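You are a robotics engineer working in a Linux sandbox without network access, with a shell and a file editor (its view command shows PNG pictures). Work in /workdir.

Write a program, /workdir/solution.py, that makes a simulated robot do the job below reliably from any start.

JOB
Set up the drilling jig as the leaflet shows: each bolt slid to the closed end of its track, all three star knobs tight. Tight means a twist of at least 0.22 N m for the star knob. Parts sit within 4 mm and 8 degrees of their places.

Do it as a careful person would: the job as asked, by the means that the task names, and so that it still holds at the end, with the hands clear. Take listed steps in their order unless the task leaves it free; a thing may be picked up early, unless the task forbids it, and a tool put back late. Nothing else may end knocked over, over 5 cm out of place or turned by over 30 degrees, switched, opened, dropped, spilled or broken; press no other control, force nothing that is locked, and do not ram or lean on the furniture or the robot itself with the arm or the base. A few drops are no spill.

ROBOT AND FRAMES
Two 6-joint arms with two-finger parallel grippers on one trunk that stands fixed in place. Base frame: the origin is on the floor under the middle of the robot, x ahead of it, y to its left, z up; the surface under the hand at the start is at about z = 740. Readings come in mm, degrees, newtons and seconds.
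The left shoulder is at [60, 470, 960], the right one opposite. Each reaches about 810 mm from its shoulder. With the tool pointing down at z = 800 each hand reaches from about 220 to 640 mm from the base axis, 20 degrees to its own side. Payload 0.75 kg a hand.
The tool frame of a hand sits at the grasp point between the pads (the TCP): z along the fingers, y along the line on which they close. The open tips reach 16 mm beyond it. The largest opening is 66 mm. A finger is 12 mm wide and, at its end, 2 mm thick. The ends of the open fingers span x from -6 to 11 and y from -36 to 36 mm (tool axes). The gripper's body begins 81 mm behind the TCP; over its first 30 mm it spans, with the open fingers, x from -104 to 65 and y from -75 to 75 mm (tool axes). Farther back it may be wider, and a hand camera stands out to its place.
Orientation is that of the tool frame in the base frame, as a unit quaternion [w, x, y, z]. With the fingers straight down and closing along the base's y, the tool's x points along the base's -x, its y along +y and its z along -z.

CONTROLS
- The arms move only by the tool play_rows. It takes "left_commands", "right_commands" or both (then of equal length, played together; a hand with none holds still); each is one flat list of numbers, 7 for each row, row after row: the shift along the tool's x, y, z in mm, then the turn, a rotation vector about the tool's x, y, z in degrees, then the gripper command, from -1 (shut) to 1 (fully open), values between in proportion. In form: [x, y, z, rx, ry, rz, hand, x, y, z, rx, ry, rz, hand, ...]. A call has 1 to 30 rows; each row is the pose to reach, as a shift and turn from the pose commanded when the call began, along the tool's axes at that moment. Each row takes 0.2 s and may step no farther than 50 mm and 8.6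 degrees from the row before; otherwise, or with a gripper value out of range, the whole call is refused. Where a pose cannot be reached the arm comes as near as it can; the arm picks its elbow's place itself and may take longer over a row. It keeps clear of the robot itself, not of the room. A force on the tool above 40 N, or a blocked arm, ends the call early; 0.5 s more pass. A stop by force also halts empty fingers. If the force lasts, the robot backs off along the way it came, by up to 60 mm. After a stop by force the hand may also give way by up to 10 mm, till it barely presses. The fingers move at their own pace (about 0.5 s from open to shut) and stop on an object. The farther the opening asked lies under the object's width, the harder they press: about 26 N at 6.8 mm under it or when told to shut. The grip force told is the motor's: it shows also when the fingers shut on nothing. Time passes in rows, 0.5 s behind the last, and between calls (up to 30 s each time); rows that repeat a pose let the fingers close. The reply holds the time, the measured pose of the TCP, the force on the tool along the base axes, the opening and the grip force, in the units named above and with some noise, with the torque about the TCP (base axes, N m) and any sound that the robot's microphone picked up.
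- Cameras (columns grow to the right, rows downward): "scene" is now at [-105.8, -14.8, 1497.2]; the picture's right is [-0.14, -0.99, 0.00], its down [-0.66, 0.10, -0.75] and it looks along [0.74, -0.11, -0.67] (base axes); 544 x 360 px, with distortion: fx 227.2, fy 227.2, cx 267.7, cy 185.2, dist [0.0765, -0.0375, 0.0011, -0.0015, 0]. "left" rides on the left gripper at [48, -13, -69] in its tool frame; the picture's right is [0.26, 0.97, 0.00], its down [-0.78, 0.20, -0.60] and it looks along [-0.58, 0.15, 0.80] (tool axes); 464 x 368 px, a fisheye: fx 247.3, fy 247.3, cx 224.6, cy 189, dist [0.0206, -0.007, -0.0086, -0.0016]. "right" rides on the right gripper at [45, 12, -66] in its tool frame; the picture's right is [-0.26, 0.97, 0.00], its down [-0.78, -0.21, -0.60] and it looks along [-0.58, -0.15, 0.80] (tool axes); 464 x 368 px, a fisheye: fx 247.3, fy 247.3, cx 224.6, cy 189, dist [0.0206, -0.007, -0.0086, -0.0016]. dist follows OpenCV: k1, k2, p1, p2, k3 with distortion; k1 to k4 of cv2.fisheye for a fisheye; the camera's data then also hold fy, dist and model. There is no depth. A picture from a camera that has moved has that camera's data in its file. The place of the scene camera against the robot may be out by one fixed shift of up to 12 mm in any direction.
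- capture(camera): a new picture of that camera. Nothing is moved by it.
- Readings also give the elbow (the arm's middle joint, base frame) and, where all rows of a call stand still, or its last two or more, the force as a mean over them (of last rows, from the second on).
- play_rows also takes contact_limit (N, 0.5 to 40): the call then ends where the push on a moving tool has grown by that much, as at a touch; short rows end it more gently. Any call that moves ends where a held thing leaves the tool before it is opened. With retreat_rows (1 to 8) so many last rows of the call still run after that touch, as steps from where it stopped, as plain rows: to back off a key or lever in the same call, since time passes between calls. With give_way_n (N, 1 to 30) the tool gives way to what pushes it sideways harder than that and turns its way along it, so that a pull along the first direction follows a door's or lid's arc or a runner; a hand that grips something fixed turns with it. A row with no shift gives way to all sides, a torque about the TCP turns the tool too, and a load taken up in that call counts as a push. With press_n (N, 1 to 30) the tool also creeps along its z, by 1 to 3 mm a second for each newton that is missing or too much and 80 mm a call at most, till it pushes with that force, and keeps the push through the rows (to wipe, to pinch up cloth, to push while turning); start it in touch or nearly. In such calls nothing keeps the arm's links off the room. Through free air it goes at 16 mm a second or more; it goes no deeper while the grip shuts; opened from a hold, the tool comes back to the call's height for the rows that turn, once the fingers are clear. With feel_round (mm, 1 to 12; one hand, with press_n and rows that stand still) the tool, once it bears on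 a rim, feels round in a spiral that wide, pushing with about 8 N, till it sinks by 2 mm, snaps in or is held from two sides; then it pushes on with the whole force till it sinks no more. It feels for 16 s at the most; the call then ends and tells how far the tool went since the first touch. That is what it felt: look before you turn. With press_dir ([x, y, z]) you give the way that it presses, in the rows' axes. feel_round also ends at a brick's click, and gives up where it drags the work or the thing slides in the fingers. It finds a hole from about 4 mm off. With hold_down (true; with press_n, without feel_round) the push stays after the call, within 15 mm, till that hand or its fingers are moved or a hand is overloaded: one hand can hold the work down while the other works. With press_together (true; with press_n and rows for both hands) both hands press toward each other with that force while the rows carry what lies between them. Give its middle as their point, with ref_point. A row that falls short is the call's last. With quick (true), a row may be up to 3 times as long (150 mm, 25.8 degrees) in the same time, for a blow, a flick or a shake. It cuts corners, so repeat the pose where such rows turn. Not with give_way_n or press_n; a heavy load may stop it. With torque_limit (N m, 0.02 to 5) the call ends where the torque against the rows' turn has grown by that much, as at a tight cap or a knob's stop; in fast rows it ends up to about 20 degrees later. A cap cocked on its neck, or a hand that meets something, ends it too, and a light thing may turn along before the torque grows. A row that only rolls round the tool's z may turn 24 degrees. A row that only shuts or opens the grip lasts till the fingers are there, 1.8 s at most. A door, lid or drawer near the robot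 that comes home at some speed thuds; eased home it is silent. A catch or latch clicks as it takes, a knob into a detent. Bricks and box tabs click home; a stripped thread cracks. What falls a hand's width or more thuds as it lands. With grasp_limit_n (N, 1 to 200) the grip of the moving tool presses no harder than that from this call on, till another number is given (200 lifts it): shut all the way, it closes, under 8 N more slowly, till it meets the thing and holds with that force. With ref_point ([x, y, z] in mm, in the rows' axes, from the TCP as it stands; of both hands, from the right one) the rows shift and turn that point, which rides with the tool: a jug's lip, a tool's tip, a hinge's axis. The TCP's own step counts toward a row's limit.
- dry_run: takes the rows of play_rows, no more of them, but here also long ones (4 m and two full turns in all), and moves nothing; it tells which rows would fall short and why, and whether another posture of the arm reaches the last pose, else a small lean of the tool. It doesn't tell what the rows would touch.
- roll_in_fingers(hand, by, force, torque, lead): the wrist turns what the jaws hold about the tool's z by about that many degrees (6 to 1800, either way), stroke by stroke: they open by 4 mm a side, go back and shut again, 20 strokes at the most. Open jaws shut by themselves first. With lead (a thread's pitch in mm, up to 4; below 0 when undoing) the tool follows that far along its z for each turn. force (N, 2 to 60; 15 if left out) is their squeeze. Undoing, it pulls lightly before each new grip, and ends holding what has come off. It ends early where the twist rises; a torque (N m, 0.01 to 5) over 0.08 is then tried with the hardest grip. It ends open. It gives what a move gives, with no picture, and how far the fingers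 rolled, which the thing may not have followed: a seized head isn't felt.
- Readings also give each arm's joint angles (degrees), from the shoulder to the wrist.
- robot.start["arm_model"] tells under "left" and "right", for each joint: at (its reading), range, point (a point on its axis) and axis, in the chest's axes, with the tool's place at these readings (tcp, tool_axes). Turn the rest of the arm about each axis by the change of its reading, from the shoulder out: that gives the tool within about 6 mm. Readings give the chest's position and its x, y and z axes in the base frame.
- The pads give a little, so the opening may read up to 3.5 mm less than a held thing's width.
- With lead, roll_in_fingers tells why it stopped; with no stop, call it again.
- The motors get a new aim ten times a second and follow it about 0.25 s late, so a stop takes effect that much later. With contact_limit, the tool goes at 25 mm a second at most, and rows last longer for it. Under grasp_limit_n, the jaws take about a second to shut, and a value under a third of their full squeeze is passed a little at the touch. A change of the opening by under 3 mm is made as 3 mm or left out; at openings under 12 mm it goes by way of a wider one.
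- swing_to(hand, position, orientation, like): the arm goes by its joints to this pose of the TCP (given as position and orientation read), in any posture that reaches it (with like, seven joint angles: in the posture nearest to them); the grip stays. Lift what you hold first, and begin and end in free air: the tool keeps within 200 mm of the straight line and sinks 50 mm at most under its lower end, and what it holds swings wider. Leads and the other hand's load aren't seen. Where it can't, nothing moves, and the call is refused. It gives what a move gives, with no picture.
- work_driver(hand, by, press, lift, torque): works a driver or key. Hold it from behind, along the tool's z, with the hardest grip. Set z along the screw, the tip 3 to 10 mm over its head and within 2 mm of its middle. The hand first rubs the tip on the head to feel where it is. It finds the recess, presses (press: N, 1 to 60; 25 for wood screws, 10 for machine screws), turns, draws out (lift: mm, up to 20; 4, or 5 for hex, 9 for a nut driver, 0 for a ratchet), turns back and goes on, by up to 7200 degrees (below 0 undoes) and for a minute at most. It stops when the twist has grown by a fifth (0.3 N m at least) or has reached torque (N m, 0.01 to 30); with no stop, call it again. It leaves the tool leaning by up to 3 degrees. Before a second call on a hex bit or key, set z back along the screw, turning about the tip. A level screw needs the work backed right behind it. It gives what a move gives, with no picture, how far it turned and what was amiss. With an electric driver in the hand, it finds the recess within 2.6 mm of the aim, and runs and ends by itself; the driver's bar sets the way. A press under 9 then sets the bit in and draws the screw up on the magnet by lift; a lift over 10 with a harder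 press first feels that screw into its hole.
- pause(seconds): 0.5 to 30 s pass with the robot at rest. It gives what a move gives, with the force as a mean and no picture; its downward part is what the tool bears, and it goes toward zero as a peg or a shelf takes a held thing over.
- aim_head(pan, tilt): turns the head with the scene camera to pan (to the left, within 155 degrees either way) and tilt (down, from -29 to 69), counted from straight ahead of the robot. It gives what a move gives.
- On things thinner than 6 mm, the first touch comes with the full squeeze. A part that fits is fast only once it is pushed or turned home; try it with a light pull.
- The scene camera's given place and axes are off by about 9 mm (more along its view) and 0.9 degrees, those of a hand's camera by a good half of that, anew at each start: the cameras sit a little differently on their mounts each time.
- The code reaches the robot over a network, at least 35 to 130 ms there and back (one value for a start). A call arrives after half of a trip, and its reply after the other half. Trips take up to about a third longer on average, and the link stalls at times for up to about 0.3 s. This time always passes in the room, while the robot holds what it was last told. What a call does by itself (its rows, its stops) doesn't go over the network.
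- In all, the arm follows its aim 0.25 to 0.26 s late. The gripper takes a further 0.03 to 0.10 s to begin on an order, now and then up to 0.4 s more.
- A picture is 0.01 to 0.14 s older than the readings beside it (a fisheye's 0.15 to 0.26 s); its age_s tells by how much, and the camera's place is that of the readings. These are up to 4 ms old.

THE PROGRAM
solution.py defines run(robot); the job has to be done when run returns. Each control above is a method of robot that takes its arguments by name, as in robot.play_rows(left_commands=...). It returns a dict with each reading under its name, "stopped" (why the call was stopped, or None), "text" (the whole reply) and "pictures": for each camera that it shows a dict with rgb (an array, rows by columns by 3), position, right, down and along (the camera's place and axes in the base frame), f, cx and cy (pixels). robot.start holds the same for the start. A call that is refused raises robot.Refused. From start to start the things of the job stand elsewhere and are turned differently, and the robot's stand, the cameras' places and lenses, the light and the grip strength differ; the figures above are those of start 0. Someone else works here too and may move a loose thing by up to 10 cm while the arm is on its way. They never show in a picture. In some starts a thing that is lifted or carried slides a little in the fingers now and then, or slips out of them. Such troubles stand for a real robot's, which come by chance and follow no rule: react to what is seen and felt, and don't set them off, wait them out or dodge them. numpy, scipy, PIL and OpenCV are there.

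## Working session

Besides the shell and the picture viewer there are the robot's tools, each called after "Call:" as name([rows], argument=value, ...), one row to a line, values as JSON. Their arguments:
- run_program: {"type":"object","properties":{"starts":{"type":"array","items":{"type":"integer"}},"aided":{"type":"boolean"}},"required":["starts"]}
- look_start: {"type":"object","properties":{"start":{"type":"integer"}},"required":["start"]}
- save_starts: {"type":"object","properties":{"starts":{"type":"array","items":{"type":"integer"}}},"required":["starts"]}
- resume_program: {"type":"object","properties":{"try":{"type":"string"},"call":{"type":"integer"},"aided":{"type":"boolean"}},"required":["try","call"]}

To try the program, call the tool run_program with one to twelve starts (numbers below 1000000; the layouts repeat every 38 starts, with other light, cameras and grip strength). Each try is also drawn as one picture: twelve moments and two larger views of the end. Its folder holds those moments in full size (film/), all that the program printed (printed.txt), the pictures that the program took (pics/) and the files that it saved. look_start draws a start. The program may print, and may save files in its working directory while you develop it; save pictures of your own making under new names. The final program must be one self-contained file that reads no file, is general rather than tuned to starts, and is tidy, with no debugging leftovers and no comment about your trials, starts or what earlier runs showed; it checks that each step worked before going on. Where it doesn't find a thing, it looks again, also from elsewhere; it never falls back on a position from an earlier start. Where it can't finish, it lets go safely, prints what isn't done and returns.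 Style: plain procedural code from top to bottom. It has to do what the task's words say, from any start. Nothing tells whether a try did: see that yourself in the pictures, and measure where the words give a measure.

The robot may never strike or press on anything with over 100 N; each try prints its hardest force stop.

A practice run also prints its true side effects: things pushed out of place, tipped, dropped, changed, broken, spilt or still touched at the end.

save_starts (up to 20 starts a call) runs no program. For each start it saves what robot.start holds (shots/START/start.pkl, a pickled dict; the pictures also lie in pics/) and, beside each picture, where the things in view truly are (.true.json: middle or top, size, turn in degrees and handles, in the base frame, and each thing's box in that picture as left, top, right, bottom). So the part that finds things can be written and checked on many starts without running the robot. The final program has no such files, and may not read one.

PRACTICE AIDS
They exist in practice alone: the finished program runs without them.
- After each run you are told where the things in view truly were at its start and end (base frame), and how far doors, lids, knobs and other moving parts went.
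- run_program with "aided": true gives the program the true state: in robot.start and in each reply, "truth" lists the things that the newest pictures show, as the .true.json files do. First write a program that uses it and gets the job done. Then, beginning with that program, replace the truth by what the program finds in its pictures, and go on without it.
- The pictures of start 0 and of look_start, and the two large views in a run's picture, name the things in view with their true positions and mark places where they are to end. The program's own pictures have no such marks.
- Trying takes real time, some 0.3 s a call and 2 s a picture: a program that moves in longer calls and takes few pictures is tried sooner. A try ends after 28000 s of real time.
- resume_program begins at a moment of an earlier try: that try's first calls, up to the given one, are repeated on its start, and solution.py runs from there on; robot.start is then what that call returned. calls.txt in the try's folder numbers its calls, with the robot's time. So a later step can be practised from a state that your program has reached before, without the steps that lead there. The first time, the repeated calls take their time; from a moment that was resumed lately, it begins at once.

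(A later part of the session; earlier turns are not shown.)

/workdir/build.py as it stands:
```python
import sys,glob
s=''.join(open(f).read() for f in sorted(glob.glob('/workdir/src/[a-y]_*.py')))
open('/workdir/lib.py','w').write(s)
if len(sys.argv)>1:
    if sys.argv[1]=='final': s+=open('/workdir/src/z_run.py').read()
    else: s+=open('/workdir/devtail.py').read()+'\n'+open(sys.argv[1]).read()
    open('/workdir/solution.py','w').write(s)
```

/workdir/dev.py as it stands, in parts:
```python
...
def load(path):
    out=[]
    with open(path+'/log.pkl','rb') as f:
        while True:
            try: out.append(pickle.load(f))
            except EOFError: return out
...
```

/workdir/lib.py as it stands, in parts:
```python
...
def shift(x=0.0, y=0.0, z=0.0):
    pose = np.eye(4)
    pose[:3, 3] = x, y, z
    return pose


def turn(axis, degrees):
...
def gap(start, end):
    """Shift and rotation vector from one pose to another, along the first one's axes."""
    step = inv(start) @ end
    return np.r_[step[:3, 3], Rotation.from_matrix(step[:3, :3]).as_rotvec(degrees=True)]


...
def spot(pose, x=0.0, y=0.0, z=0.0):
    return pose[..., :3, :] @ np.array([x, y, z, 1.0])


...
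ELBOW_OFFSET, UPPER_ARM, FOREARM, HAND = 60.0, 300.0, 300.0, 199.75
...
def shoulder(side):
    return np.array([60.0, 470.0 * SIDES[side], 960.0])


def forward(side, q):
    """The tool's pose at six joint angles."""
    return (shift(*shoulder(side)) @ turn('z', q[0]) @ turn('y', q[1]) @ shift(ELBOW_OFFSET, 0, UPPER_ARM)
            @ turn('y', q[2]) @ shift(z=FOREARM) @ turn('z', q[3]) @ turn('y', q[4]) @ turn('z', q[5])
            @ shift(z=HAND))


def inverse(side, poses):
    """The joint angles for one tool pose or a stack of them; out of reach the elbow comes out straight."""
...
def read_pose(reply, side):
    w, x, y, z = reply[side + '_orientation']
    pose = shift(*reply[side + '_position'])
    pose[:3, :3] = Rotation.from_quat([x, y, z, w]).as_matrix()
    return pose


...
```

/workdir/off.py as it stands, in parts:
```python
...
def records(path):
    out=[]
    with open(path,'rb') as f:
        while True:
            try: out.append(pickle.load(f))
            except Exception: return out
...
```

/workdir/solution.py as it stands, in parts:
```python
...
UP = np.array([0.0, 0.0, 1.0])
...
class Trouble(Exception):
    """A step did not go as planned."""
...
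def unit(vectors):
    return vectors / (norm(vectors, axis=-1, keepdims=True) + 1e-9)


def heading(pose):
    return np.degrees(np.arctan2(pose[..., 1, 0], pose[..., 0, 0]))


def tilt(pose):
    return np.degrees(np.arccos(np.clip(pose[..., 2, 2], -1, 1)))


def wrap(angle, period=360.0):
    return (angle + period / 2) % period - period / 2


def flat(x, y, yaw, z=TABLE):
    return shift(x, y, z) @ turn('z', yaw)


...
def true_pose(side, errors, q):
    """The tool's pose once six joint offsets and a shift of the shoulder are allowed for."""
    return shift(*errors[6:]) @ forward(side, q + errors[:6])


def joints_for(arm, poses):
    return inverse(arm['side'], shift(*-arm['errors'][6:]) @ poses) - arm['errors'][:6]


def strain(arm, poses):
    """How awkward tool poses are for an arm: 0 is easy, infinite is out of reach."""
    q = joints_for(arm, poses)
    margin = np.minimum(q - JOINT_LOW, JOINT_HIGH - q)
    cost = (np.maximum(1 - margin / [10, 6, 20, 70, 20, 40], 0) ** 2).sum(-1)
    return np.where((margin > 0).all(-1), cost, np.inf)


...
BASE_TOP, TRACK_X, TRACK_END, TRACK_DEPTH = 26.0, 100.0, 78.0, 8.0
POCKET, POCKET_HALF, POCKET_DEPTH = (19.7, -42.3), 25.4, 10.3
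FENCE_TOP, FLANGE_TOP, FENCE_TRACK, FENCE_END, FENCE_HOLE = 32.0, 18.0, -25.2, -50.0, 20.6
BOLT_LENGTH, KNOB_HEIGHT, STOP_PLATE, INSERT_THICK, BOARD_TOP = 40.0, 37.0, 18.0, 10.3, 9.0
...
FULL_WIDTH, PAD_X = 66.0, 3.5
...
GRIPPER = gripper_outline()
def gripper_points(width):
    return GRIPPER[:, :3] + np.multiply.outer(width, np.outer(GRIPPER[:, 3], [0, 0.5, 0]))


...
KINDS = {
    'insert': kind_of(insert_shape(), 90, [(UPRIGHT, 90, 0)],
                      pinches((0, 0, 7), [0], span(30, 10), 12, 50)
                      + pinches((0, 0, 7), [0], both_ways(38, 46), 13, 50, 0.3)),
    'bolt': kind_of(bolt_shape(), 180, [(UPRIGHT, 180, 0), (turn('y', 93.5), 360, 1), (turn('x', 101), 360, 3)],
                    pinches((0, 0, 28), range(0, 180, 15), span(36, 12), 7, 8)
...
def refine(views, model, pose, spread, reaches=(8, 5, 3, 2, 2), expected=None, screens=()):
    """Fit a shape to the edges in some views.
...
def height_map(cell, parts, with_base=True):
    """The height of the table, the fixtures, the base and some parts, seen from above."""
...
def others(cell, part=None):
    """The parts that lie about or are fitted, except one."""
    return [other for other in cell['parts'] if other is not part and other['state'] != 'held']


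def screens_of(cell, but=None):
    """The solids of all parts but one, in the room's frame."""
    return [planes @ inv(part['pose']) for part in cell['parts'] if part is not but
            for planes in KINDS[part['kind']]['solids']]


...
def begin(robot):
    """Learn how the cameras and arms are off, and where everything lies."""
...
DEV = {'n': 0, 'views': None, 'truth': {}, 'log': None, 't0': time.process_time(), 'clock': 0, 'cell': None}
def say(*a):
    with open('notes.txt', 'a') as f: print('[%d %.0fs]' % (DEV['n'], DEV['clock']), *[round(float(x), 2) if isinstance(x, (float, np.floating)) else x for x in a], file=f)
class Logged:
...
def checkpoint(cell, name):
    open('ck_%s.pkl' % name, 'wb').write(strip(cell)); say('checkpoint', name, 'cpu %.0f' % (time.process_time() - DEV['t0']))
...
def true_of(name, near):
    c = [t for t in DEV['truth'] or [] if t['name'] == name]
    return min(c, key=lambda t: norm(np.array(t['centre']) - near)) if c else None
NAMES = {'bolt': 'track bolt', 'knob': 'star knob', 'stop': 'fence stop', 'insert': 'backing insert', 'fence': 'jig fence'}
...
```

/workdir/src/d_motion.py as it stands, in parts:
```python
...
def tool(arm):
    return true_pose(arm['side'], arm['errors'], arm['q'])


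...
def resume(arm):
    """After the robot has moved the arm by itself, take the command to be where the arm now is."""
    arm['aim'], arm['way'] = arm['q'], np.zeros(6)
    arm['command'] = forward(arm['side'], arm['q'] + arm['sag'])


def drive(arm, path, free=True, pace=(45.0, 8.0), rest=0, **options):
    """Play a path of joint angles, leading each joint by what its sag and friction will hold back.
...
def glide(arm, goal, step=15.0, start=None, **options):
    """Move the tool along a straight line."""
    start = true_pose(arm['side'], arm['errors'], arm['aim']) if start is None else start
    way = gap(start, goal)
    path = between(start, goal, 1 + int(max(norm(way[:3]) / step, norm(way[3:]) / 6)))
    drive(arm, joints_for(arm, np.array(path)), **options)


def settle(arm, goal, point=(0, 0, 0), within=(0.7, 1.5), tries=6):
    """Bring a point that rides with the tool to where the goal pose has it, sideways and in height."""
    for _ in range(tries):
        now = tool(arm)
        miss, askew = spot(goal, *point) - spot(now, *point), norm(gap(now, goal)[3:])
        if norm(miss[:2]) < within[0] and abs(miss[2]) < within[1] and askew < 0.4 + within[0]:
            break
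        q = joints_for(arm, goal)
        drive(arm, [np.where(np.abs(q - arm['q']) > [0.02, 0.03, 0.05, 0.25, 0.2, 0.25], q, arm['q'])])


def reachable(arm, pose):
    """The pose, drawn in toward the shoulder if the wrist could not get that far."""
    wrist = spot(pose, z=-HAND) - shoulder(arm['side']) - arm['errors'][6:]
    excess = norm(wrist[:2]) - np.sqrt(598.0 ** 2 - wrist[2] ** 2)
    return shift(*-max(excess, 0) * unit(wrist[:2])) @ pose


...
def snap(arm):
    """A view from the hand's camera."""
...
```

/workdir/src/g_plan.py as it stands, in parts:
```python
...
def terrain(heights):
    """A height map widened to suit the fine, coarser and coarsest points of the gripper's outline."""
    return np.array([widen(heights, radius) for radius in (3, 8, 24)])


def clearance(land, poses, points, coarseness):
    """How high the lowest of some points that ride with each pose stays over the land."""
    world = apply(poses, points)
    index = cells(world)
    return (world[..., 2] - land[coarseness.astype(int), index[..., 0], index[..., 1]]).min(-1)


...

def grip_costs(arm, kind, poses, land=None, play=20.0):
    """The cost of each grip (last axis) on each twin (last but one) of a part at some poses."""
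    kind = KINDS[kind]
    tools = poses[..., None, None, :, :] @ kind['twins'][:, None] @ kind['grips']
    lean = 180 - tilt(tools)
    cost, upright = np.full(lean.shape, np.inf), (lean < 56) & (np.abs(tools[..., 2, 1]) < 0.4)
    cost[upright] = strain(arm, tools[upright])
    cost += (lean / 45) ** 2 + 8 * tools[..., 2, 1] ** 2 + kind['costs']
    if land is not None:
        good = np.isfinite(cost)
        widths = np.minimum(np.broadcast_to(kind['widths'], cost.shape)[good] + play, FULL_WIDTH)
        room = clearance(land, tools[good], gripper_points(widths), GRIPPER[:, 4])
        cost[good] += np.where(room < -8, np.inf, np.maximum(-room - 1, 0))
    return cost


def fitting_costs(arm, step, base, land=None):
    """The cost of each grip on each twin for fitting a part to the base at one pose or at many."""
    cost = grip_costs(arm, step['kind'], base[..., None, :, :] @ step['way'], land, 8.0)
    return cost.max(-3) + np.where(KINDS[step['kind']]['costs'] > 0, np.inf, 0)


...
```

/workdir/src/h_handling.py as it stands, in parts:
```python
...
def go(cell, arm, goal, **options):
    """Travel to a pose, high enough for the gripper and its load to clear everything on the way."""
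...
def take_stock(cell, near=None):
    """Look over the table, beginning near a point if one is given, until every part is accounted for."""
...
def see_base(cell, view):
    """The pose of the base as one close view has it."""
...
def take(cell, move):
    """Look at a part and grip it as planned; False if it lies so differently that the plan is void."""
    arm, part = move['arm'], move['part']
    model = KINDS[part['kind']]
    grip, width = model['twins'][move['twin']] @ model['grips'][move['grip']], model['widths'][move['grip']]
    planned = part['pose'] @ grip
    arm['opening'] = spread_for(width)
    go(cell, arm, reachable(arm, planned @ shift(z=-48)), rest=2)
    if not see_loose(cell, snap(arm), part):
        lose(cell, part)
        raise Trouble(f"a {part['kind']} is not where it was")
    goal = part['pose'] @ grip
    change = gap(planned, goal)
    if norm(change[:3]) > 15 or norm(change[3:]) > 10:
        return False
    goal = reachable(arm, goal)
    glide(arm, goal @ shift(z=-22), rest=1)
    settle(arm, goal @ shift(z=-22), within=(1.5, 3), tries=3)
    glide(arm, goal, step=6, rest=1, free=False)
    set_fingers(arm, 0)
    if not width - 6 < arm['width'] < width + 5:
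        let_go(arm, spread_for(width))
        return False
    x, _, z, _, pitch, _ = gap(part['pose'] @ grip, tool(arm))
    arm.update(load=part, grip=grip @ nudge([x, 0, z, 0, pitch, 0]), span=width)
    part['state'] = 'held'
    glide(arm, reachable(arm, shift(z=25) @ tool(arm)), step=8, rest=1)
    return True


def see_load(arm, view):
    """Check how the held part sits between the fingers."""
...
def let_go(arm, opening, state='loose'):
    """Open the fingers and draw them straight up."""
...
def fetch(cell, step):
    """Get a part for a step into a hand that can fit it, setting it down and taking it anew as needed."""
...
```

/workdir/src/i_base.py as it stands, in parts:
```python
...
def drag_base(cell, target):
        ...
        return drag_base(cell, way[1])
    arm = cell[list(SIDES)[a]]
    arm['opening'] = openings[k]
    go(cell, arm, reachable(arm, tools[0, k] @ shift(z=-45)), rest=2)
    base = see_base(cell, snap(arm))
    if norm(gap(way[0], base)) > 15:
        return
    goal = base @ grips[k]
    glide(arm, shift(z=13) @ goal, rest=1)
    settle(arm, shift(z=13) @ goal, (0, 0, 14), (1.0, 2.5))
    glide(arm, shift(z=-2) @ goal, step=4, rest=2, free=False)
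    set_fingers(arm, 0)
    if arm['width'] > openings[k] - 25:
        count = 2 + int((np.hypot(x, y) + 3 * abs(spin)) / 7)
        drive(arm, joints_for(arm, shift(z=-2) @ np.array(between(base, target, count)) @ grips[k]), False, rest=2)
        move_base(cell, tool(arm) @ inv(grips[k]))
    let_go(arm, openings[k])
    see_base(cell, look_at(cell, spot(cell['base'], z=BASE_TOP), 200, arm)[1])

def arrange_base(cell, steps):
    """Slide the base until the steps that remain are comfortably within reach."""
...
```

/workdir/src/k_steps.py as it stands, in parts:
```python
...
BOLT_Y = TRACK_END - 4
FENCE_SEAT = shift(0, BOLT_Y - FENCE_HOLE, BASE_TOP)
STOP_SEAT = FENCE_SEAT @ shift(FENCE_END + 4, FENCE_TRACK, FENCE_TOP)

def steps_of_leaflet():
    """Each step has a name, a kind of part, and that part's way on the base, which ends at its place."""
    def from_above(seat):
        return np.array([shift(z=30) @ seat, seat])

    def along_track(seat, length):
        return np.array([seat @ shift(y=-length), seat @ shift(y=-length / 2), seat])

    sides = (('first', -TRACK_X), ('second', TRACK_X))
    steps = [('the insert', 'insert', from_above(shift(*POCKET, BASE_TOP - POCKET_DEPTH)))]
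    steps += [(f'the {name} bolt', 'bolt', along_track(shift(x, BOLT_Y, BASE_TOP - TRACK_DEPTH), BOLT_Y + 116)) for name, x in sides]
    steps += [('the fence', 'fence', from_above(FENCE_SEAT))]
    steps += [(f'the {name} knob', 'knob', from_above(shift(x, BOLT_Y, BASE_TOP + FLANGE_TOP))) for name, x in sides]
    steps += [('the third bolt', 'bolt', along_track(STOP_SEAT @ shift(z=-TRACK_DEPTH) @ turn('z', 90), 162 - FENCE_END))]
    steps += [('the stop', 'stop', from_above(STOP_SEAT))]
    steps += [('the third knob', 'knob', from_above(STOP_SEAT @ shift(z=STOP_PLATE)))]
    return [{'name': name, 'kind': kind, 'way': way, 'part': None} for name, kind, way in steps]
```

```bash
cd /workdir && cat > t21.py <<'E'
from off import *
np.set_printoptions(precision=2)
out=pickle.load(open(f'runs/{sys.argv[1]}/out.pkl','rb'))
L=records(f'runs/{sys.argv[1]}/log.pkl')[-len(out):]
print(L[0][3]['left_position'],L[0][3]['left_orientation'],L[0][3]['left_elbow'],L[0][3]['left_joint angles'])
def elbow(side,q): return spot(shift(*shoulder(side))@turn('z',q[0])@turn('y',q[1]),ELBOW_OFFSET,0,UPPER_ARM)
def fitq(r,side):
    P=read_pose(r,side); q=inverse(side,P)
    f=lambda q: np.r_[gap(P,forward(side,q))/[.05,.05,.05,.04,.04,.04],(elbow(side,q)-r[side+'_elbow'])/.05]
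    s=least_squares(f,q); return s.x,s.fun
for (tag,C,P,J,t,st),(n,name,k,r) in list(zip(out,L))[:62]:
    qc=inverse('left',C); q,res=fitq(r,'left')
    print('%-6s'%tag,'%.1f'%(P[2,3]-C[2,3]),q,q-qc,'%.1f'%norm(res))
E
python t21.py 018_start1
```

```text
[422.7, 144.2, 882.7] [0.004, 0.003, 1.0, -0.003] [212.0, 333.0, 1187.0] [41.9, 30.8, 0.0, 79.7, 0.0, 69.0, 41.6]
go     5.9 [-42.    30.72  79.74   0.16  69.06 -41.71] [-0.1  -0.07 -1.1   0.28  0.58  0.11] 7.7
z1     5.0 [-41.98  30.73  80.1    0.14  68.63 -41.69] [-0.08 -0.13 -0.81  0.26  0.29  0.14] 8.5
z1     4.6 [-41.86  30.82  80.23  -0.14  68.51 -41.46] [ 0.05 -0.11 -0.76 -0.01  0.33  0.36] 8.1
z1     4.8 [-41.85  30.96  80.15  -0.13  68.41 -41.46] [ 0.05 -0.04 -0.92 -0.01  0.38  0.37] 10.8
z1     4.2 [-41.87  30.96  80.49  -0.11  68.22 -41.49] [ 0.03 -0.12 -0.65  0.01  0.35  0.34] 11.9
z1     4.9 [-42.02  31.05  80.39   0.21  68.19 -41.76] [-0.12 -0.11 -0.82  0.33  0.46  0.07] 8.9
z1     4.6 [-42.02  31.05  80.66   0.23  67.9  -41.88] [-0.11 -0.18 -0.63  0.36  0.32 -0.05] 9.5
z1     3.1 [-41.9   31.32  80.69  -0.03  67.78 -41.65] [ 0.01  0.01 -0.67  0.09  0.35  0.17] 5.8
z1     3.9 [-41.9   31.32  80.74  -0.04  67.61 -41.65] [ 0.01 -0.07 -0.7   0.08  0.33  0.17] 6.1
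z1     4.3 [-42.02  31.35  80.82   0.24  67.45 -41.88] [-0.12 -0.12 -0.69  0.37  0.32 -0.06] 5.7
z1     5.1 [-42.02  31.35  80.86   0.26  67.41 -41.89] [-0.11 -0.19 -0.72  0.38  0.42 -0.06] 6.1
z1     5.0 [-41.89  31.55  80.72  -0.03  67.48 -41.65] [ 0.02 -0.07 -0.92  0.1   0.65  0.18] 7.7
z1     5.0 [-41.89  31.57  80.9   -0.06  66.94 -41.64] [ 0.01 -0.13 -0.82  0.06  0.26  0.18] 6.5
z1     5.2 [-41.89  31.57  81.06  -0.04  66.76 -41.64] [ 0.02 -0.21 -0.72  0.09  0.23  0.18] 6.1
z1     5.1 [-41.89  31.58  81.28  -0.06  66.47 -41.64] [ 0.01 -0.28 -0.58  0.06  0.08  0.18] 7.1
z1     5.1 [-41.89  31.58  81.47  -0.04  66.18 -41.64] [ 0.02 -0.35 -0.46  0.09 -0.06  0.18] 8.3
z1     4.8 [-41.87  31.94  81.12  -0.05  66.58 -41.63] [ 0.03 -0.08 -0.87  0.07  0.48  0.2 ] 4.5
z1     5.6 [-41.87  31.94  81.17  -0.05  66.55 -41.63] [ 0.03 -0.16 -0.89  0.08  0.6   0.19] 4.8
z1     5.3 [-41.88  31.95  81.41  -0.07  66.17 -41.62] [ 0.02 -0.23 -0.71  0.05  0.37  0.2 ] 3.0
z1     5.1 [-41.9   31.96  81.65  -0.13  65.83 -41.61] [ 0.01 -0.3  -0.54 -0.01  0.18  0.21] 4.8
z1     4.3 [-41.91  32.21  81.58   0.03  65.89 -41.69] [-0.01 -0.13 -0.67  0.15  0.38  0.13] 9.8
z1     5.0 [-41.91  32.22  81.62   0.02  65.71 -41.69] [-0.01 -0.21 -0.69  0.15  0.35  0.13] 8.7
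z1     4.4 [-41.91  32.36  81.71   0.03  65.48 -41.69] [-0.01 -0.15 -0.66  0.16  0.26  0.13] 11.1
z1     4.3 [-41.91  32.37  81.92   0.03  65.12 -41.69] [-0.01 -0.22 -0.52  0.16  0.05  0.13] 11.5
z1     3.7 [-41.91  32.37  82.25   0.04  64.78 -41.69] [-0.   -0.31 -0.25  0.16 -0.14  0.12] 11.5
z1     4.2 [-41.95  32.56  82.03   0.03  65.02 -41.74] [-0.05 -0.2  -0.53  0.15  0.24  0.08] 13.4
z1     3.5 [-41.95  32.68  82.16   0.05  64.82 -41.74] [-0.05 -0.16 -0.46  0.17  0.19  0.08] 2.0
z1     4.4 [-41.96  32.68  82.18   0.09  64.72 -41.77] [-0.06 -0.25 -0.5   0.22  0.23  0.05] 0.9
z1     5.0 [-41.95  32.69  82.26   0.05  64.52 -41.74] [-0.04 -0.33 -0.48  0.18  0.17  0.08] 2.8
z1     4.8 [-41.83  32.92  82.11  -0.2   64.61 -41.52] [ 0.08 -0.19 -0.68 -0.07  0.41  0.3 ] 8.2
z1     3.9 [-41.95  33.02  82.31   0.13  64.22 -41.78] [-0.05 -0.17 -0.54  0.26  0.16  0.04] 2.6
z.1    3.8 [-41.93  33.15  82.14   0.08  64.42 -41.73] [-0.03 -0.05 -0.72  0.2   0.38  0.08] 9.8
z.1    3.8 [-41.92  33.15  82.15   0.04  64.45 -41.7 ] [-0.01 -0.05 -0.71  0.17  0.42  0.11] 9.6
z.1    3.7 [-41.93  33.15  82.2    0.08  64.36 -41.73] [-0.03 -0.07 -0.67  0.2   0.34  0.08] 9.8
z.1    3.6 [-41.92  33.15  82.23   0.04  64.35 -41.71] [-0.01 -0.07 -0.64  0.17  0.35  0.11] 9.6
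z.1    3.5 [-41.93  33.15  82.28   0.08  64.24 -41.73] [-0.03 -0.08 -0.6   0.2   0.25  0.08] 9.5
z.1    3.4 [-41.93  33.15  82.32   0.08  64.2  -41.73] [-0.02 -0.09 -0.56  0.2   0.23  0.08] 9.6
z.1    3.4 [-41.92  33.16  82.33   0.04  64.2  -41.71] [-0.01 -0.09 -0.56  0.17  0.24  0.11] 9.4
z.1    3.3 [-41.8   33.22  82.27  -0.21  64.29 -41.48] [ 0.11 -0.04 -0.63 -0.08  0.35  0.34] 6.3
z.1    3.2 [-41.8   33.22  82.31  -0.2   64.26 -41.59] [ 0.11 -0.05 -0.59 -0.08  0.33  0.22] 6.4
z.1    3.2 [-41.79  33.22  82.33  -0.19  64.24 -41.59] [ 0.11 -0.06 -0.57 -0.06  0.33  0.22] 6.1
z.1    3.2 [-41.81  33.22  82.34  -0.16  64.25 -41.62] [ 0.1  -0.06 -0.57 -0.03  0.35  0.19] 7.3
z.1    3.0 [-41.81  33.22  82.4   -0.16  64.16 -41.62] [ 0.1  -0.07 -0.52 -0.03  0.27  0.19] 7.2
z.1    3.0 [-41.81  33.22  82.43  -0.16  64.16 -41.62] [ 0.1  -0.08 -0.5  -0.03  0.28  0.19] 7.2
z.1    3.0 [-41.8   33.23  82.43  -0.2   64.15 -41.6 ] [ 0.11 -0.08 -0.5  -0.07  0.3   0.22] 5.7
z.1    3.0 [-41.8   33.23  82.45  -0.2   64.12 -41.6 ] [ 0.11 -0.09 -0.49 -0.07  0.28  0.22] 5.7
z.1    2.9 [-41.8   33.23  82.5   -0.2   64.09 -41.6 ] [ 0.11 -0.1  -0.45 -0.07  0.26  0.22] 5.7
z.1    2.9 [-41.81  33.22  82.53  -0.18  64.03 -41.62] [ 0.09 -0.11 -0.42 -0.06  0.22  0.2 ] 7.8
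z.1    2.9 [-41.8   33.23  82.53  -0.22  64.03 -41.59] [ 0.1  -0.12 -0.42 -0.09  0.23  0.22] 6.5
z.1    2.9 [-41.8   33.23  82.56  -0.22  64.03 -41.59] [ 0.1  -0.13 -0.4  -0.09  0.24  0.22] 6.4
z.1    2.8 [-41.8   33.23  82.6   -0.22  63.96 -41.59] [ 0.1  -0.13 -0.37 -0.09  0.19  0.22] 6.5
z0     2.7 [-41.8   33.23  82.62  -0.22  63.96 -41.59] [ 0.1  -0.13 -0.34 -0.09  0.19  0.22] 6.3
z0     2.7 [-41.8   33.23  82.62  -0.21  63.95 -41.59] [ 0.1  -0.13 -0.34 -0.08  0.18  0.22] 6.0
z0     2.6 [-41.8   33.23  82.64  -0.21  63.92 -41.59] [ 0.1  -0.13 -0.33 -0.08  0.14  0.22] 6.1
z0     2.5 [-41.8   33.23  82.66  -0.21  63.91 -41.59] [ 0.11 -0.13 -0.3  -0.08  0.14  0.22] 6.0
z0     2.4 [-41.8   33.23  82.68  -0.21  63.88 -41.59] [ 0.11 -0.13 -0.28 -0.08  0.11  0.22] 6.0
z0     2.3 [-41.81  33.24  82.69  -0.16  63.88 -41.62] [ 0.09 -0.13 -0.27 -0.04  0.1   0.19] 8.1
z0     2.2 [-41.81  33.24  82.71  -0.18  63.86 -41.62] [ 0.09 -0.13 -0.25 -0.05  0.09  0.19] 8.4
z0     2.2 [-41.97  33.32  82.56   0.21  64.08 -41.95] [-0.07 -0.04 -0.41  0.34  0.31 -0.13] 8.2
z1 n5  2.9 [-41.97  33.32  82.63   0.21  63.88 -41.95] [-0.07 -0.13 -0.39  0.33  0.25 -0.13] 8.2
z1 n5  3.6 [-41.96  33.44  82.49   0.19  64.01 -41.92] [-0.05 -0.1  -0.58  0.31  0.52 -0.11] 12.1
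z1 n5  4.4 [-41.96  33.43  82.54   0.18  63.81 -41.92] [-0.05 -0.19 -0.59  0.31  0.47 -0.11] 12.2
```

```bash
cd /workdir && python - <<'E'
import re
p='src/d_motion.py'; s=open(p).read()
s=s.replace('''    arm['aim'], arm['way'] = arm['q'], np.zeros(6)
    arm['command'] = forward(arm['side'], arm['q'] + arm['sag'])
''','''    arm.update(aim=arm['q'], way=np.zeros(6), sag=np.zeros(6), command=forward(arm['side'], arm['q']))
''')
a=s.index('def settle('); b=s.index('def reachable(')
s=s[:a]+'''def settle(arm, goal, point=(0, 0, 0), within=(2.0, 4.0)):
    """Bring a point that rides with the tool near to where the goal pose has it, sideways and in height."""
    for _ in range(4):
        now = tool(arm)
        miss, askew = spot(goal, *point) - spot(now, *point), norm(gap(now, goal)[3:])
        if norm(miss[:2]) < within[0] and abs(miss[2]) < within[1] and askew < 1.2:
            break
        q = joints_for(arm, goal)
        drive(arm, [np.where(np.abs(q - arm['q']) > [0.08, 0.15, 0.2, 0.25, 0.25, 0.25], q, arm['q'])])


def offset_from(arm, goal, point):
    """How far a point that rides with the tool is from where the goal pose has it, and the turn about the vertical."""
    now = tool(arm)
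    return np.r_[spot(now, *point) - spot(goal, *point), heading(now @ inv(goal))]


def trim(arm, goal, point, drop=0.0):
    """One fine step: the big joints, which stick, only lower the tool; the wrist steers the point sideways."""
    side, errors, q, now = arm['side'], arm['errors'], arm['q'], tool(arm)
    turned = [true_pose(side, errors, q + step) for step in np.eye(6)[3:]]
    rates = np.array([[*(spot(pose, *point) - spot(now, *point))[:2], heading(pose @ inv(now))] for pose in turned])
    change = joints_for(arm, shift(z=-drop) @ now) - q
    change[3:] -= np.linalg.solve(rates.T, np.clip(offset_from(arm, goal, point)[[0, 1, 3]], -3, 3))
    drive(arm, [arm['aim'] + change], free=False)
    return offset_from(arm, goal, point)


def ease_down(arm, goal, point, within=0.5):
    """Come down to a pose in fine steps."""
    off = offset_from(arm, goal, point)
    for _ in range(14):
        if norm(off[:2]) < within and off[2] < 0.7 and abs(off[3]) < 0.6 * within:
            break
        off = trim(arm, goal, point, np.clip(0.7 * off[2], 0, 4))


'''+s[b:]
open(p,'w').write(s)

p='src/h_handling.py'; s=open(p).read()
s=s.replace("settle(arm, goal @ shift(z=-22), within=(1.5, 3), tries=3)","settle(arm, goal @ shift(z=-22), within=(1.5, 4))")
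open(p,'w').write(s)
p='src/i_base.py'; s=open(p).read()
s=s.replace('''    glide(arm, shift(z=13) @ goal, rest=1)
    settle(arm, shift(z=13) @ goal, (0, 0, 14), (1.0, 2.5))
''','''    glide(arm, shift(z=20) @ goal, rest=1)
    settle(arm, shift(z=20) @ goal, (0, 0, 14))
    ease_down(arm, shift(z=9) @ goal, (0, 0, 14), 0.8)
''')
open(p,'w').write(s)

p='src/g_plan.py'; s=open(p).read()
a=s.index('def grip_costs('); b=s.index('def fitting_costs(')
s=s[:a]+'''def tool_costs(arm, tools, openings, land=None):
    """How awkward some tool poses are, in reach, in lean and in room for the gripper."""
    lean = 180 - tilt(tools)
    cost, upright = np.full(lean.shape, np.inf), (lean < 56) & (np.abs(tools[..., 2, 1]) < 0.4)
    cost[upright] = strain(arm, tools[upright])
    cost += (lean / 45) ** 2 + 8 * tools[..., 2, 1] ** 2
    if land is not None:
        good = np.isfinite(cost)
        openings = np.minimum(np.broadcast_to(openings, cost.shape)[good], FULL_WIDTH)
        room = clearance(land, tools[good], gripper_points(openings), GRIPPER[:, 4])
        cost[good] += np.where(room < -8, np.inf, np.maximum(-room - 1, 0))
    return cost


def grip_costs(arm, kind, poses, land=None, play=20.0):
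    """The cost of each grip (last axis) on each twin (last but one) of a part at some poses."""
    kind = KINDS[kind]
    tools = poses[..., None, None, :, :] @ kind['twins'][:, None] @ kind['grips']
    return tool_costs(arm, tools, kind['widths'] + play, land) + kind['costs']


'''+s[b:]
open(p,'w').write(s)
E
cat > src/j_fitting.py <<'E'
# ---------------------------------------------------------------- fitting the parts

def fitted(cell, kind):
    return [part for part in cell['parts'] if part['kind'] == kind and part['state'] == 'fitted']


def see_jig(cell, view):
    """The pose of the base as one close view has it; once the fence is on, as the fence implies it."""
    base = see_base(cell, view)
    for fence in fitted(cell, 'fence'):
        pose = base @ inv(cell['base']) @ fence['pose']
        fit = refine([view], KINDS['fence'], pose, [2, 2, 0.8, 0.3, 0.3, 1], (8, 5, 3, 2, 2), screens=screens_of(cell, fence))
        x, y, *_, yaw = gap(base, fit['pose'])
        fence['pose'] = cell['base'] @ flat(x, y, yaw, BASE_TOP)
        return fit['pose'] @ inv(FENCE_SEAT)
    return base


def best_way(cell, arm, step):
    """The way of a step, with the held part turned to the twin that suits the arm and its camera best."""
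    ways = step['way'] @ KINDS[step['kind']]['twins'][:, None]
    tools = cell['base'] @ ways @ arm['grip']
    cost = np.minimum(tool_costs(arm, tools, arm['span'] + 8, terrain(height_map(cell, others(cell)))), 99).sum(1)
    inward = unit(spot(cell['base']) - spot(tools[0, 0]))
    return ways[(cost + 0.5 * tools[:, 0, :3, 0] @ inward).argmin()]


def sight(cell, arm):
    """Look at the held part and the jig together; return the jig's pose."""
    view = snap(arm)
    see_load(arm, view)
    return see_jig(cell, view)


def poise(arm, pose, point, within=0.5):
    """Bring the held part finely to a pose from above; the point of it that matters most is given in its own frame."""
    goal, point = pose @ arm['grip'], spot(inv(arm['grip']), *point)
    off = offset_from(arm, goal, point)
    if norm(off[:2]) > 3 or not -1 < off[2] < 16:
        glide(arm, shift(z=11) @ goal, step=8, rest=1)
        settle(arm, shift(z=11) @ goal, point)
    ease_down(arm, goal, point, within)
    return goal, point


def feel_for_seat(arm, goal, point, pattern):
    """Lower the held part through the height of the goal; where it rests on a rim there, feel about until it sinks."""
    for drop in (3, 3, 3):
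        off = trim(arm, goal, point, drop)
        say('  press', off)
    for x, y, yaw in pattern:
        if off[2] < -4:
            break
        middle = spot(goal, *point)
        off = trim(arm, shift(*middle) @ flat(x, y, yaw, 0) @ shift(*-middle) @ goal, point, 0.2)
        say('  feel', x, y, yaw, off)
    return off[2] < -4


SPIRAL = [(r * np.cos(a), r * np.sin(a), 0) for r, count in ((1.3, 6), (2.6, 11)) for a in np.arange(count) * 2 * np.pi / count]


def lay_in(cell, arm, step):
    """Lower the insert into its pocket, or the fence or the stop over the bolts."""
    seat = best_way(cell, arm, step)[-1]
    rim = shift(z=step['rim']) @ seat
    go(cell, arm, cell['base'] @ shift(z=22) @ rim @ arm['grip'], rest=2)
    jig = sight(cell, arm)
    for attempt in range(4):
        poise(arm, jig @ shift(z=5) @ rim, step['point'], 1.0)
        jig = sight(cell, arm)
        say(' hover', gap(jig @ rim, arm['load']['pose']))
        goal, point = poise(arm, jig @ shift(z=3) @ rim, step['point'])
        if feel_for_seat(arm, shift(z=-3) @ goal, point, SPIRAL):
            break
    else:
        raise Trouble(f"{step['name']} does not go on")
    goal = jig @ seat @ arm['grip']
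    for _ in range(step['rim'] // 3 + 4):
        before = offset_from(arm, goal, point)
        off = trim(arm, shift(*before[:2] / 2) @ goal, point, 4)
        say('  sink', off)
        if off[2] < 2.5 and before[2] - off[2] < 1:
            break
    let_go(arm, arm['span'] + 10, 'fitted')


def enter_track(cell, arm, mouth, jig):
    """Put the bolt's nose into the mouth of the slot, let it down to the channel's floor and move it in."""
    def at(depth, height):
        return jig @ shift(*depth * mouth['way'] + height * UP) @ mouth['pose']

    poise(arm, at(-3, 6), (0, 0, 0), 1.0)
    jig = sight(cell, arm)
    say(' mouth', gap(at(0, 0), arm['load']['pose']))
    _, point = poise(arm, at(-2, 3), (0, 0, 0))
    for depth, drop in ((0.5, 0), (2.5, 0), (3, 1.5), (3.5, 1.5), (4.5, 1.5), (6, 1), (8, 0.5)):
        off = trim(arm, at(depth, 0) @ arm['grip'], point, drop)
        say('  enter', depth, gap(at(0, 0), tool(arm) @ inv(arm['grip'])))
    glide(arm, at(30, -1) @ arm['grip'], step=4, start=at(8, -1) @ arm['grip'], free=False, rest=1)
    say('  in', gap(at(0, 0), tool(arm) @ inv(arm['grip'])))
    return sight(cell, arm)


def slide_bolt(cell, arm, step):
    """Slide the bolt's head into a track and along it to the closed end."""
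    way = best_way(cell, arm, step)
    along, length = unit(spot(way[-1]) - spot(way[0])), norm(spot(way[-1]) - spot(way[0]))
    mouth = {'pose': way[0], 'way': along}
    go(cell, arm, cell['base'] @ shift(*25 * UP - 4 * along) @ way[0] @ arm['grip'], rest=2)
    jig = sight(cell, arm)
    for attempt in range(4):
        jig = enter_track(cell, arm, mouth, jig)
        there = spot(inv(jig) @ arm['load']['pose']) - spot(way[0])
        say(' entered', there @ along, gap(jig @ way[0], arm['load']['pose']))
        if there @ along > 15 and there[2] < 4:
            break
        glide(arm, jig @ shift(*-6 * along) @ way[0] @ arm['grip'], step=6, rest=1)
    else:
        raise Trouble(f"{step['name']} does not enter its track")
    for _ in range(5):
        left = length - there @ along
        if left < 1.2:
            break
        start = jig @ shift(*(there @ along) * along - UP) @ way[0] @ arm['grip']
        glide(arm, jig @ shift(*4 * along - UP) @ way[-1] @ arm['grip'], step=7, start=start, free=False, rest=2)
        jig = sight(cell, arm)
        there = spot(inv(jig) @ arm['load']['pose']) - spot(way[0])
        say(' slid', length - there @ along, gap(jig @ way[-1], arm['load']['pose']))
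    let_go(arm, 24, 'fitted')
E
python - <<'E'
p='/workdir/src/k_steps.py'; s=open(p).read()
a=s.index('def steps_of_leaflet')
s=s[:a]+'''def steps_of_leaflet():
    """The steps in their order.

    Each has a name, a kind of part, the routine that fits it, and the part's way on the base, which ends at its place.
    A part from above meets a rim or a bolt's tip at some height over its place; a bolt's way begins at the track's mouth.
    """
    def from_above(name, kind, fit, seat, rim, point=(0, 0, 0)):
        way = np.array([shift(z=rim + 15) @ seat, seat])
        return {'name': name, 'kind': kind, 'fit': fit, 'way': way, 'rim': rim, 'point': point, 'part': None}

    def along_track(name, seat, length):
        way = np.array([seat @ shift(y=-length), seat @ shift(y=-length / 2), seat])
        return {'name': name, 'kind': 'bolt', 'fit': slide_bolt, 'way': way, 'part': None}

    sides = (('first', -TRACK_X), ('second', TRACK_X))
    return [from_above('the insert', 'insert', lay_in, shift(*POCKET, BASE_TOP - POCKET_DEPTH), 10),
            *[along_track(f'the {name} bolt', shift(x, BOLT_Y, BASE_TOP - TRACK_DEPTH), BOLT_Y + 111) for name, x in sides],
            from_above('the fence', 'fence', lay_in, FENCE_SEAT, 32, (0, FENCE_HOLE, 0)),
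            *[from_above(f'the {name} knob', 'knob', None, shift(x, BOLT_Y, BASE_TOP + FLANGE_TOP), 14) for name, x in sides],
            along_track('the third bolt', STOP_SEAT @ shift(z=-TRACK_DEPTH) @ turn('z', 90), 157 - FENCE_END),
            from_above('the stop', 'stop', lay_in, STOP_SEAT, 32),
            from_above('the third knob', 'knob', None, STOP_SEAT @ shift(z=STOP_PLATE), 14)]
'''
open(p,'w').write(s)
E
cat > x4.py <<'E'
def rel_truth(cell):
    b=true_of('jig base',spot(cell['base']))
    if not b: return
    for flip in (0,180):
        B=flat(*b['centre'][:2],b['yaw']+flip)
        if abs(wrap(heading(B)-heading(cell['base'])))<90: break
    for t in DEV['truth']:
        p=spot(inv(B),*t['centre'])
        if t['name'] in NAMES.values() and abs(p[0])<170 and abs(p[1])<130: say('   true',t['name'],p,round(wrap(t['yaw']-heading(B))),t['tilt'])
def run(robot):
    robot=Logged(robot)
    try:
        cell=begin(robot); checkpoint(cell,'stock')
        steps=steps_of_leaflet()
        arrange_base(cell,steps); checkpoint(cell,'base')
        for k,step in enumerate(steps[:4]):
            for attempt in range(2):
                try: arm=fetch(cell,step); break
                except Trouble as e: say('TROUBLE',e); take_stock(cell,cell['last seen'])
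            checkpoint(cell,'h%d'%k)
            step['fit'](cell,arm,step)
            v=snap(arm); see_jig(cell,v); rel_truth(cell)
            checkpoint(cell,'d%d'%k)
    except Exception: say(traceback.format_exc())
E
python build.py x4.py && python -c "import ast;ast.parse(open('solution.py').read())"
```

```text
(no output)
```

Call:
run_program(starts=[41,52,58,61,69], aided=true)

```text
start 41: the program ran to its end; ended at 466 s after 358 calls; force stops 0; side effects: jig fence is still touched; picture: runs/019_start41/film.png
truly, at the start (base frame, mm): jig base middle [418.0, 74.0, 753.0], turned 84.0 degrees; backing insert middle [452.0, -295.0, 754.0], turned -114.0 degrees; jig fence middle [450.0, -169.0, 765.0], turned -180.0 degrees; fence stop middle [365.0, -377.0, 751.0], turned 97.0 degrees; track bolt middle [362.0, 458.0, 745.0], turned -90.0 degrees; track bolt middle [465.0, 323.0, 769.0], turned -90.0 degrees; track bolt middle [515.0, 322.0, 769.0], turned -113.0 degrees; star knob middle [406.0, 389.0, 767.0], turned 8.0 degrees; star knob middle [465.0, 398.0, 767.0], turned 90.0 degrees; star knob middle [540.0, 398.0, 767.0], turned 90.0 degrees; fence board middle [450.0, -220.0, 761.0], turned -90.0 degrees; knob board middle [465.0, 360.0, 744.0], turned -90.0 degrees
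truly, at the end (base frame, mm): jig base middle [341.0, 99.0, 753.0], turned 83.0 degrees; backing insert middle [385.0, 114.0, 760.0], turned -97.0 degrees; jig fence middle [288.0, 107.0, 814.0], turned 83.0 degrees; fence stop middle [365.0, -377.0, 751.0], turned 97.0 degrees; track bolt middle [362.0, 458.0, 745.0], turned -90.0 degrees; track bolt middle [286.0, 207.0, 778.0], turned 84.0 degrees; track bolt middle [262.0, 8.0, 778.0], turned -97.0 degrees; star knob middle [406.0, 389.0, 767.0], turned 8.0 degrees; star knob middle [465.0, 398.0, 767.0], turned 90.0 degrees; star knob middle [540.0, 398.0, 767.0], turned 90.0 degrees; knob board middle [465.0, 360.0, 744.0], turned -90.0 degrees; fence board middle [450.0, -220.0, 761.0], turned -90.0 degrees

start 52: the program ran to its end; ended at 430 s after 279 calls; force stops 0; side effects: jig bolt2 is still touched; picture: runs/019_start52/film.png
truly, at the start (base frame, mm): jig base middle [465.0, 12.0, 753.0], turned 89.0 degrees; backing insert middle [488.0, -479.0, 745.0], turned 150.0 degrees; jig fence middle [522.0, -281.0, 765.0], turned -173.0 degrees; fence stop middle [511.0, -383.0, 760.0], turned -110.0 degrees; track bolt middle [373.0, 225.0, 745.0], turned 173.0 degrees; track bolt middle [515.0, 223.0, 769.0], turned -90.0 degrees; track bolt middle [590.0, 223.0, 769.0], turned -90.0 degrees; star knob middle [392.0, 344.0, 758.0], turned -19.0 degrees; star knob middle [515.0, 298.0, 767.0], turned 90.0 degrees; star knob middle [598.0, 295.0, 767.0], turned -94.0 degrees; knob board middle [515.0, 260.0, 744.0], turned -90.0 degrees
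truly, at the end (base frame, mm): jig base middle [293.0, 43.0, 752.0], turned 102.0 degrees; backing insert middle [331.0, 71.0, 760.0], turned 11.0 degrees; jig fence middle [522.0, -281.0, 765.0], turned -173.0 degrees; fence stop middle [511.0, -383.0, 760.0], turned -110.0 degrees; track bolt middle [373.0, 225.0, 745.0], turned 173.0 degrees; track bolt middle [248.0, -68.0, 776.0], turned -78.0 degrees; track bolt middle [229.0, 131.0, 777.0], turned -84.0 degrees; star knob middle [392.0, 344.0, 758.0], turned -19.0 degrees; star knob middle [515.0, 301.0, 767.0], turned 88.0 degrees; star knob middle [598.0, 296.0, 767.0], turned -96.0 degrees; fence board middle [500.0, -320.0, 761.0], turned -90.0 degrees; knob board middle [513.0, 264.0, 744.0], turned -92.0 degrees

start 58: the program ran to its end; ended at 241 s after 160 calls; force stops 0; side effects: jig bolt1 is still touched; picture: runs/019_start58/film.png
truly, at the start (base frame, mm): jig base middle [528.0, 46.0, 753.0], turned 5.0 degrees; backing insert middle [451.0, -363.0, 745.0], turned -73.0 degrees; jig fence middle [500.0, -169.0, 765.0], turned -180.0 degrees; fence stop middle [561.0, -366.0, 751.0], turned -133.0 degrees; track bolt middle [391.0, 366.0, 760.0], turned -131.0 degrees; track bolt middle [502.0, 333.0, 769.0], turned 54.0 degrees; track bolt middle [590.0, 322.0, 769.0], turned -90.0 degrees; star knob middle [430.0, 499.0, 758.0], turned 75.0 degrees; star knob middle [454.0, 298.0, 767.0], turned -7.0 degrees; star knob middle [642.0, 500.0, 758.0], turned 91.0 degrees; knob board middle [515.0, 360.0, 744.0], turned -90.0 degrees; fence board middle [500.0, -220.0, 761.0], turned -90.0 degrees
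truly, at the end (base frame, mm): jig base middle [380.0, 47.0, 752.0], turned -2.0 degrees; backing insert middle [399.0, 4.0, 760.0], turned -92.0 degrees; jig fence middle [500.0, -169.0, 765.0], turned -180.0 degrees; fence stop middle [561.0, -366.0, 751.0], turned -133.0 degrees; track bolt middle [391.0, 366.0, 760.0], turned -131.0 degrees; track bolt middle [278.0, -48.0, 777.0], turned 16.0 degrees; track bolt middle [590.0, 322.0, 769.0], turned -90.0 degrees; star knob middle [430.0, 499.0, 758.0], turned 75.0 degrees; star knob middle [454.0, 298.0, 767.0], turned -7.0 degrees; star knob middle [642.0, 500.0, 758.0], turned 91.0 degrees; fence board middle [500.0, -220.0, 761.0], turned -90.0 degrees

start 61: the program ran to its end; ended at 449 s after 378 calls; force stops 0; side effects: jig fence is still touched; picture: runs/019_start61/film.png
truly, at the start (base frame, mm): jig base middle [522.0, -35.0, 753.0], turned -175.0 degrees; backing insert middle [422.0, -405.0, 754.0], turned 51.0 degrees; jig fence middle [550.0, -269.0, 765.0], turned 180.0 degrees; fence stop middle [508.0, -450.0, 758.0], turned 29.0 degrees; track bolt middle [490.0, 223.0, 769.0], turned -90.0 degrees; track bolt middle [565.0, 223.0, 769.0], turned -90.0 degrees; track bolt middle [640.0, 223.0, 769.0], turned -90.0 degrees; star knob middle [488.0, 278.0, 767.0], turned 57.0 degrees; star knob middle [565.0, 298.0, 767.0], turned 90.0 degrees; star knob middle [640.0, 298.0, 767.0], turned 90.0 degrees; knob board middle [565.0, 260.0, 744.0], turned -90.0 degrees
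truly, at the end (base frame, mm): jig base middle [383.0, 11.0, 752.0], turned 154.0 degrees; backing insert middle [384.0, 58.0, 759.0], turned 153.0 degrees; jig fence middle [356.0, -40.0, 812.0], turned 154.0 degrees; fence stop middle [508.0, -450.0, 758.0], turned 29.0 degrees; track bolt middle [263.0, -6.0, 775.0], turned -26.0 degrees; track bolt middle [640.0, 223.0, 769.0], turned -90.0 degrees; star knob middle [488.0, 278.0, 767.0], turned 57.0 degrees; star knob middle [565.0, 298.0, 767.0], turned 90.0 degrees; star knob middle [640.0, 298.0, 767.0], turned 90.0 degrees; knob board middle [565.0, 260.0, 744.0], turned -90.0 degrees; fence board middle [550.0, -320.0, 761.0], turned -90.0 degrees

start 69: the program ran to its end; ended at 295 s after 197 calls; force stops 0; side effects: jig bolt2 is still touched; picture: runs/019_start69/film.png
truly, at the start (base frame, mm): jig base middle [487.0, 42.0, 753.0], turned -92.0 degrees; backing insert middle [369.0, -310.0, 754.0], turned 68.0 degrees; jig fence middle [522.0, -219.0, 765.0], turned 171.0 degrees; fence stop middle [574.0, -416.0, 763.0], turned -2.0 degrees; track bolt middle [371.0, 280.0, 748.0], turned 99.0 degrees; track bolt middle [478.0, 287.0, 769.0], turned -171.0 degrees; track bolt middle [565.0, 261.0, 769.0], turned 87.0 degrees; star knob middle [355.0, 235.0, 758.0], turned -176.0 degrees; star knob middle [466.0, 363.0, 767.0], turned -91.0 degrees; star knob middle [590.0, 346.0, 767.0], turned 95.0 degrees; knob board middle [518.0, 302.0, 744.0], turned -85.0 degrees; fence board middle [515.0, -269.0, 761.0], turned -99.0 degrees
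truly, at the end (base frame, mm): jig base middle [489.0, 2.0, 753.0], turned -76.0 degrees; backing insert middle [453.0, -27.0, 760.0], turned -76.0 degrees; jig fence middle [519.0, -227.0, 765.0], turned 174.0 degrees; fence stop middle [574.0, -416.0, 763.0], turned -2.0 degrees; track bolt middle [530.0, 115.0, 778.0], turned 104.0 degrees; track bolt middle [425.0, -118.0, 779.0], turned 105.0 degrees; star knob middle [466.0, 363.0, 767.0], turned -91.0 degrees; star knob middle [590.0, 346.0, 767.0], turned 95.0 degrees; fence board middle [513.0, -277.0, 761.0], turned -96.0 degrees; knob board middle [518.0, 302.0, 744.0], turned -85.0 degrees
```

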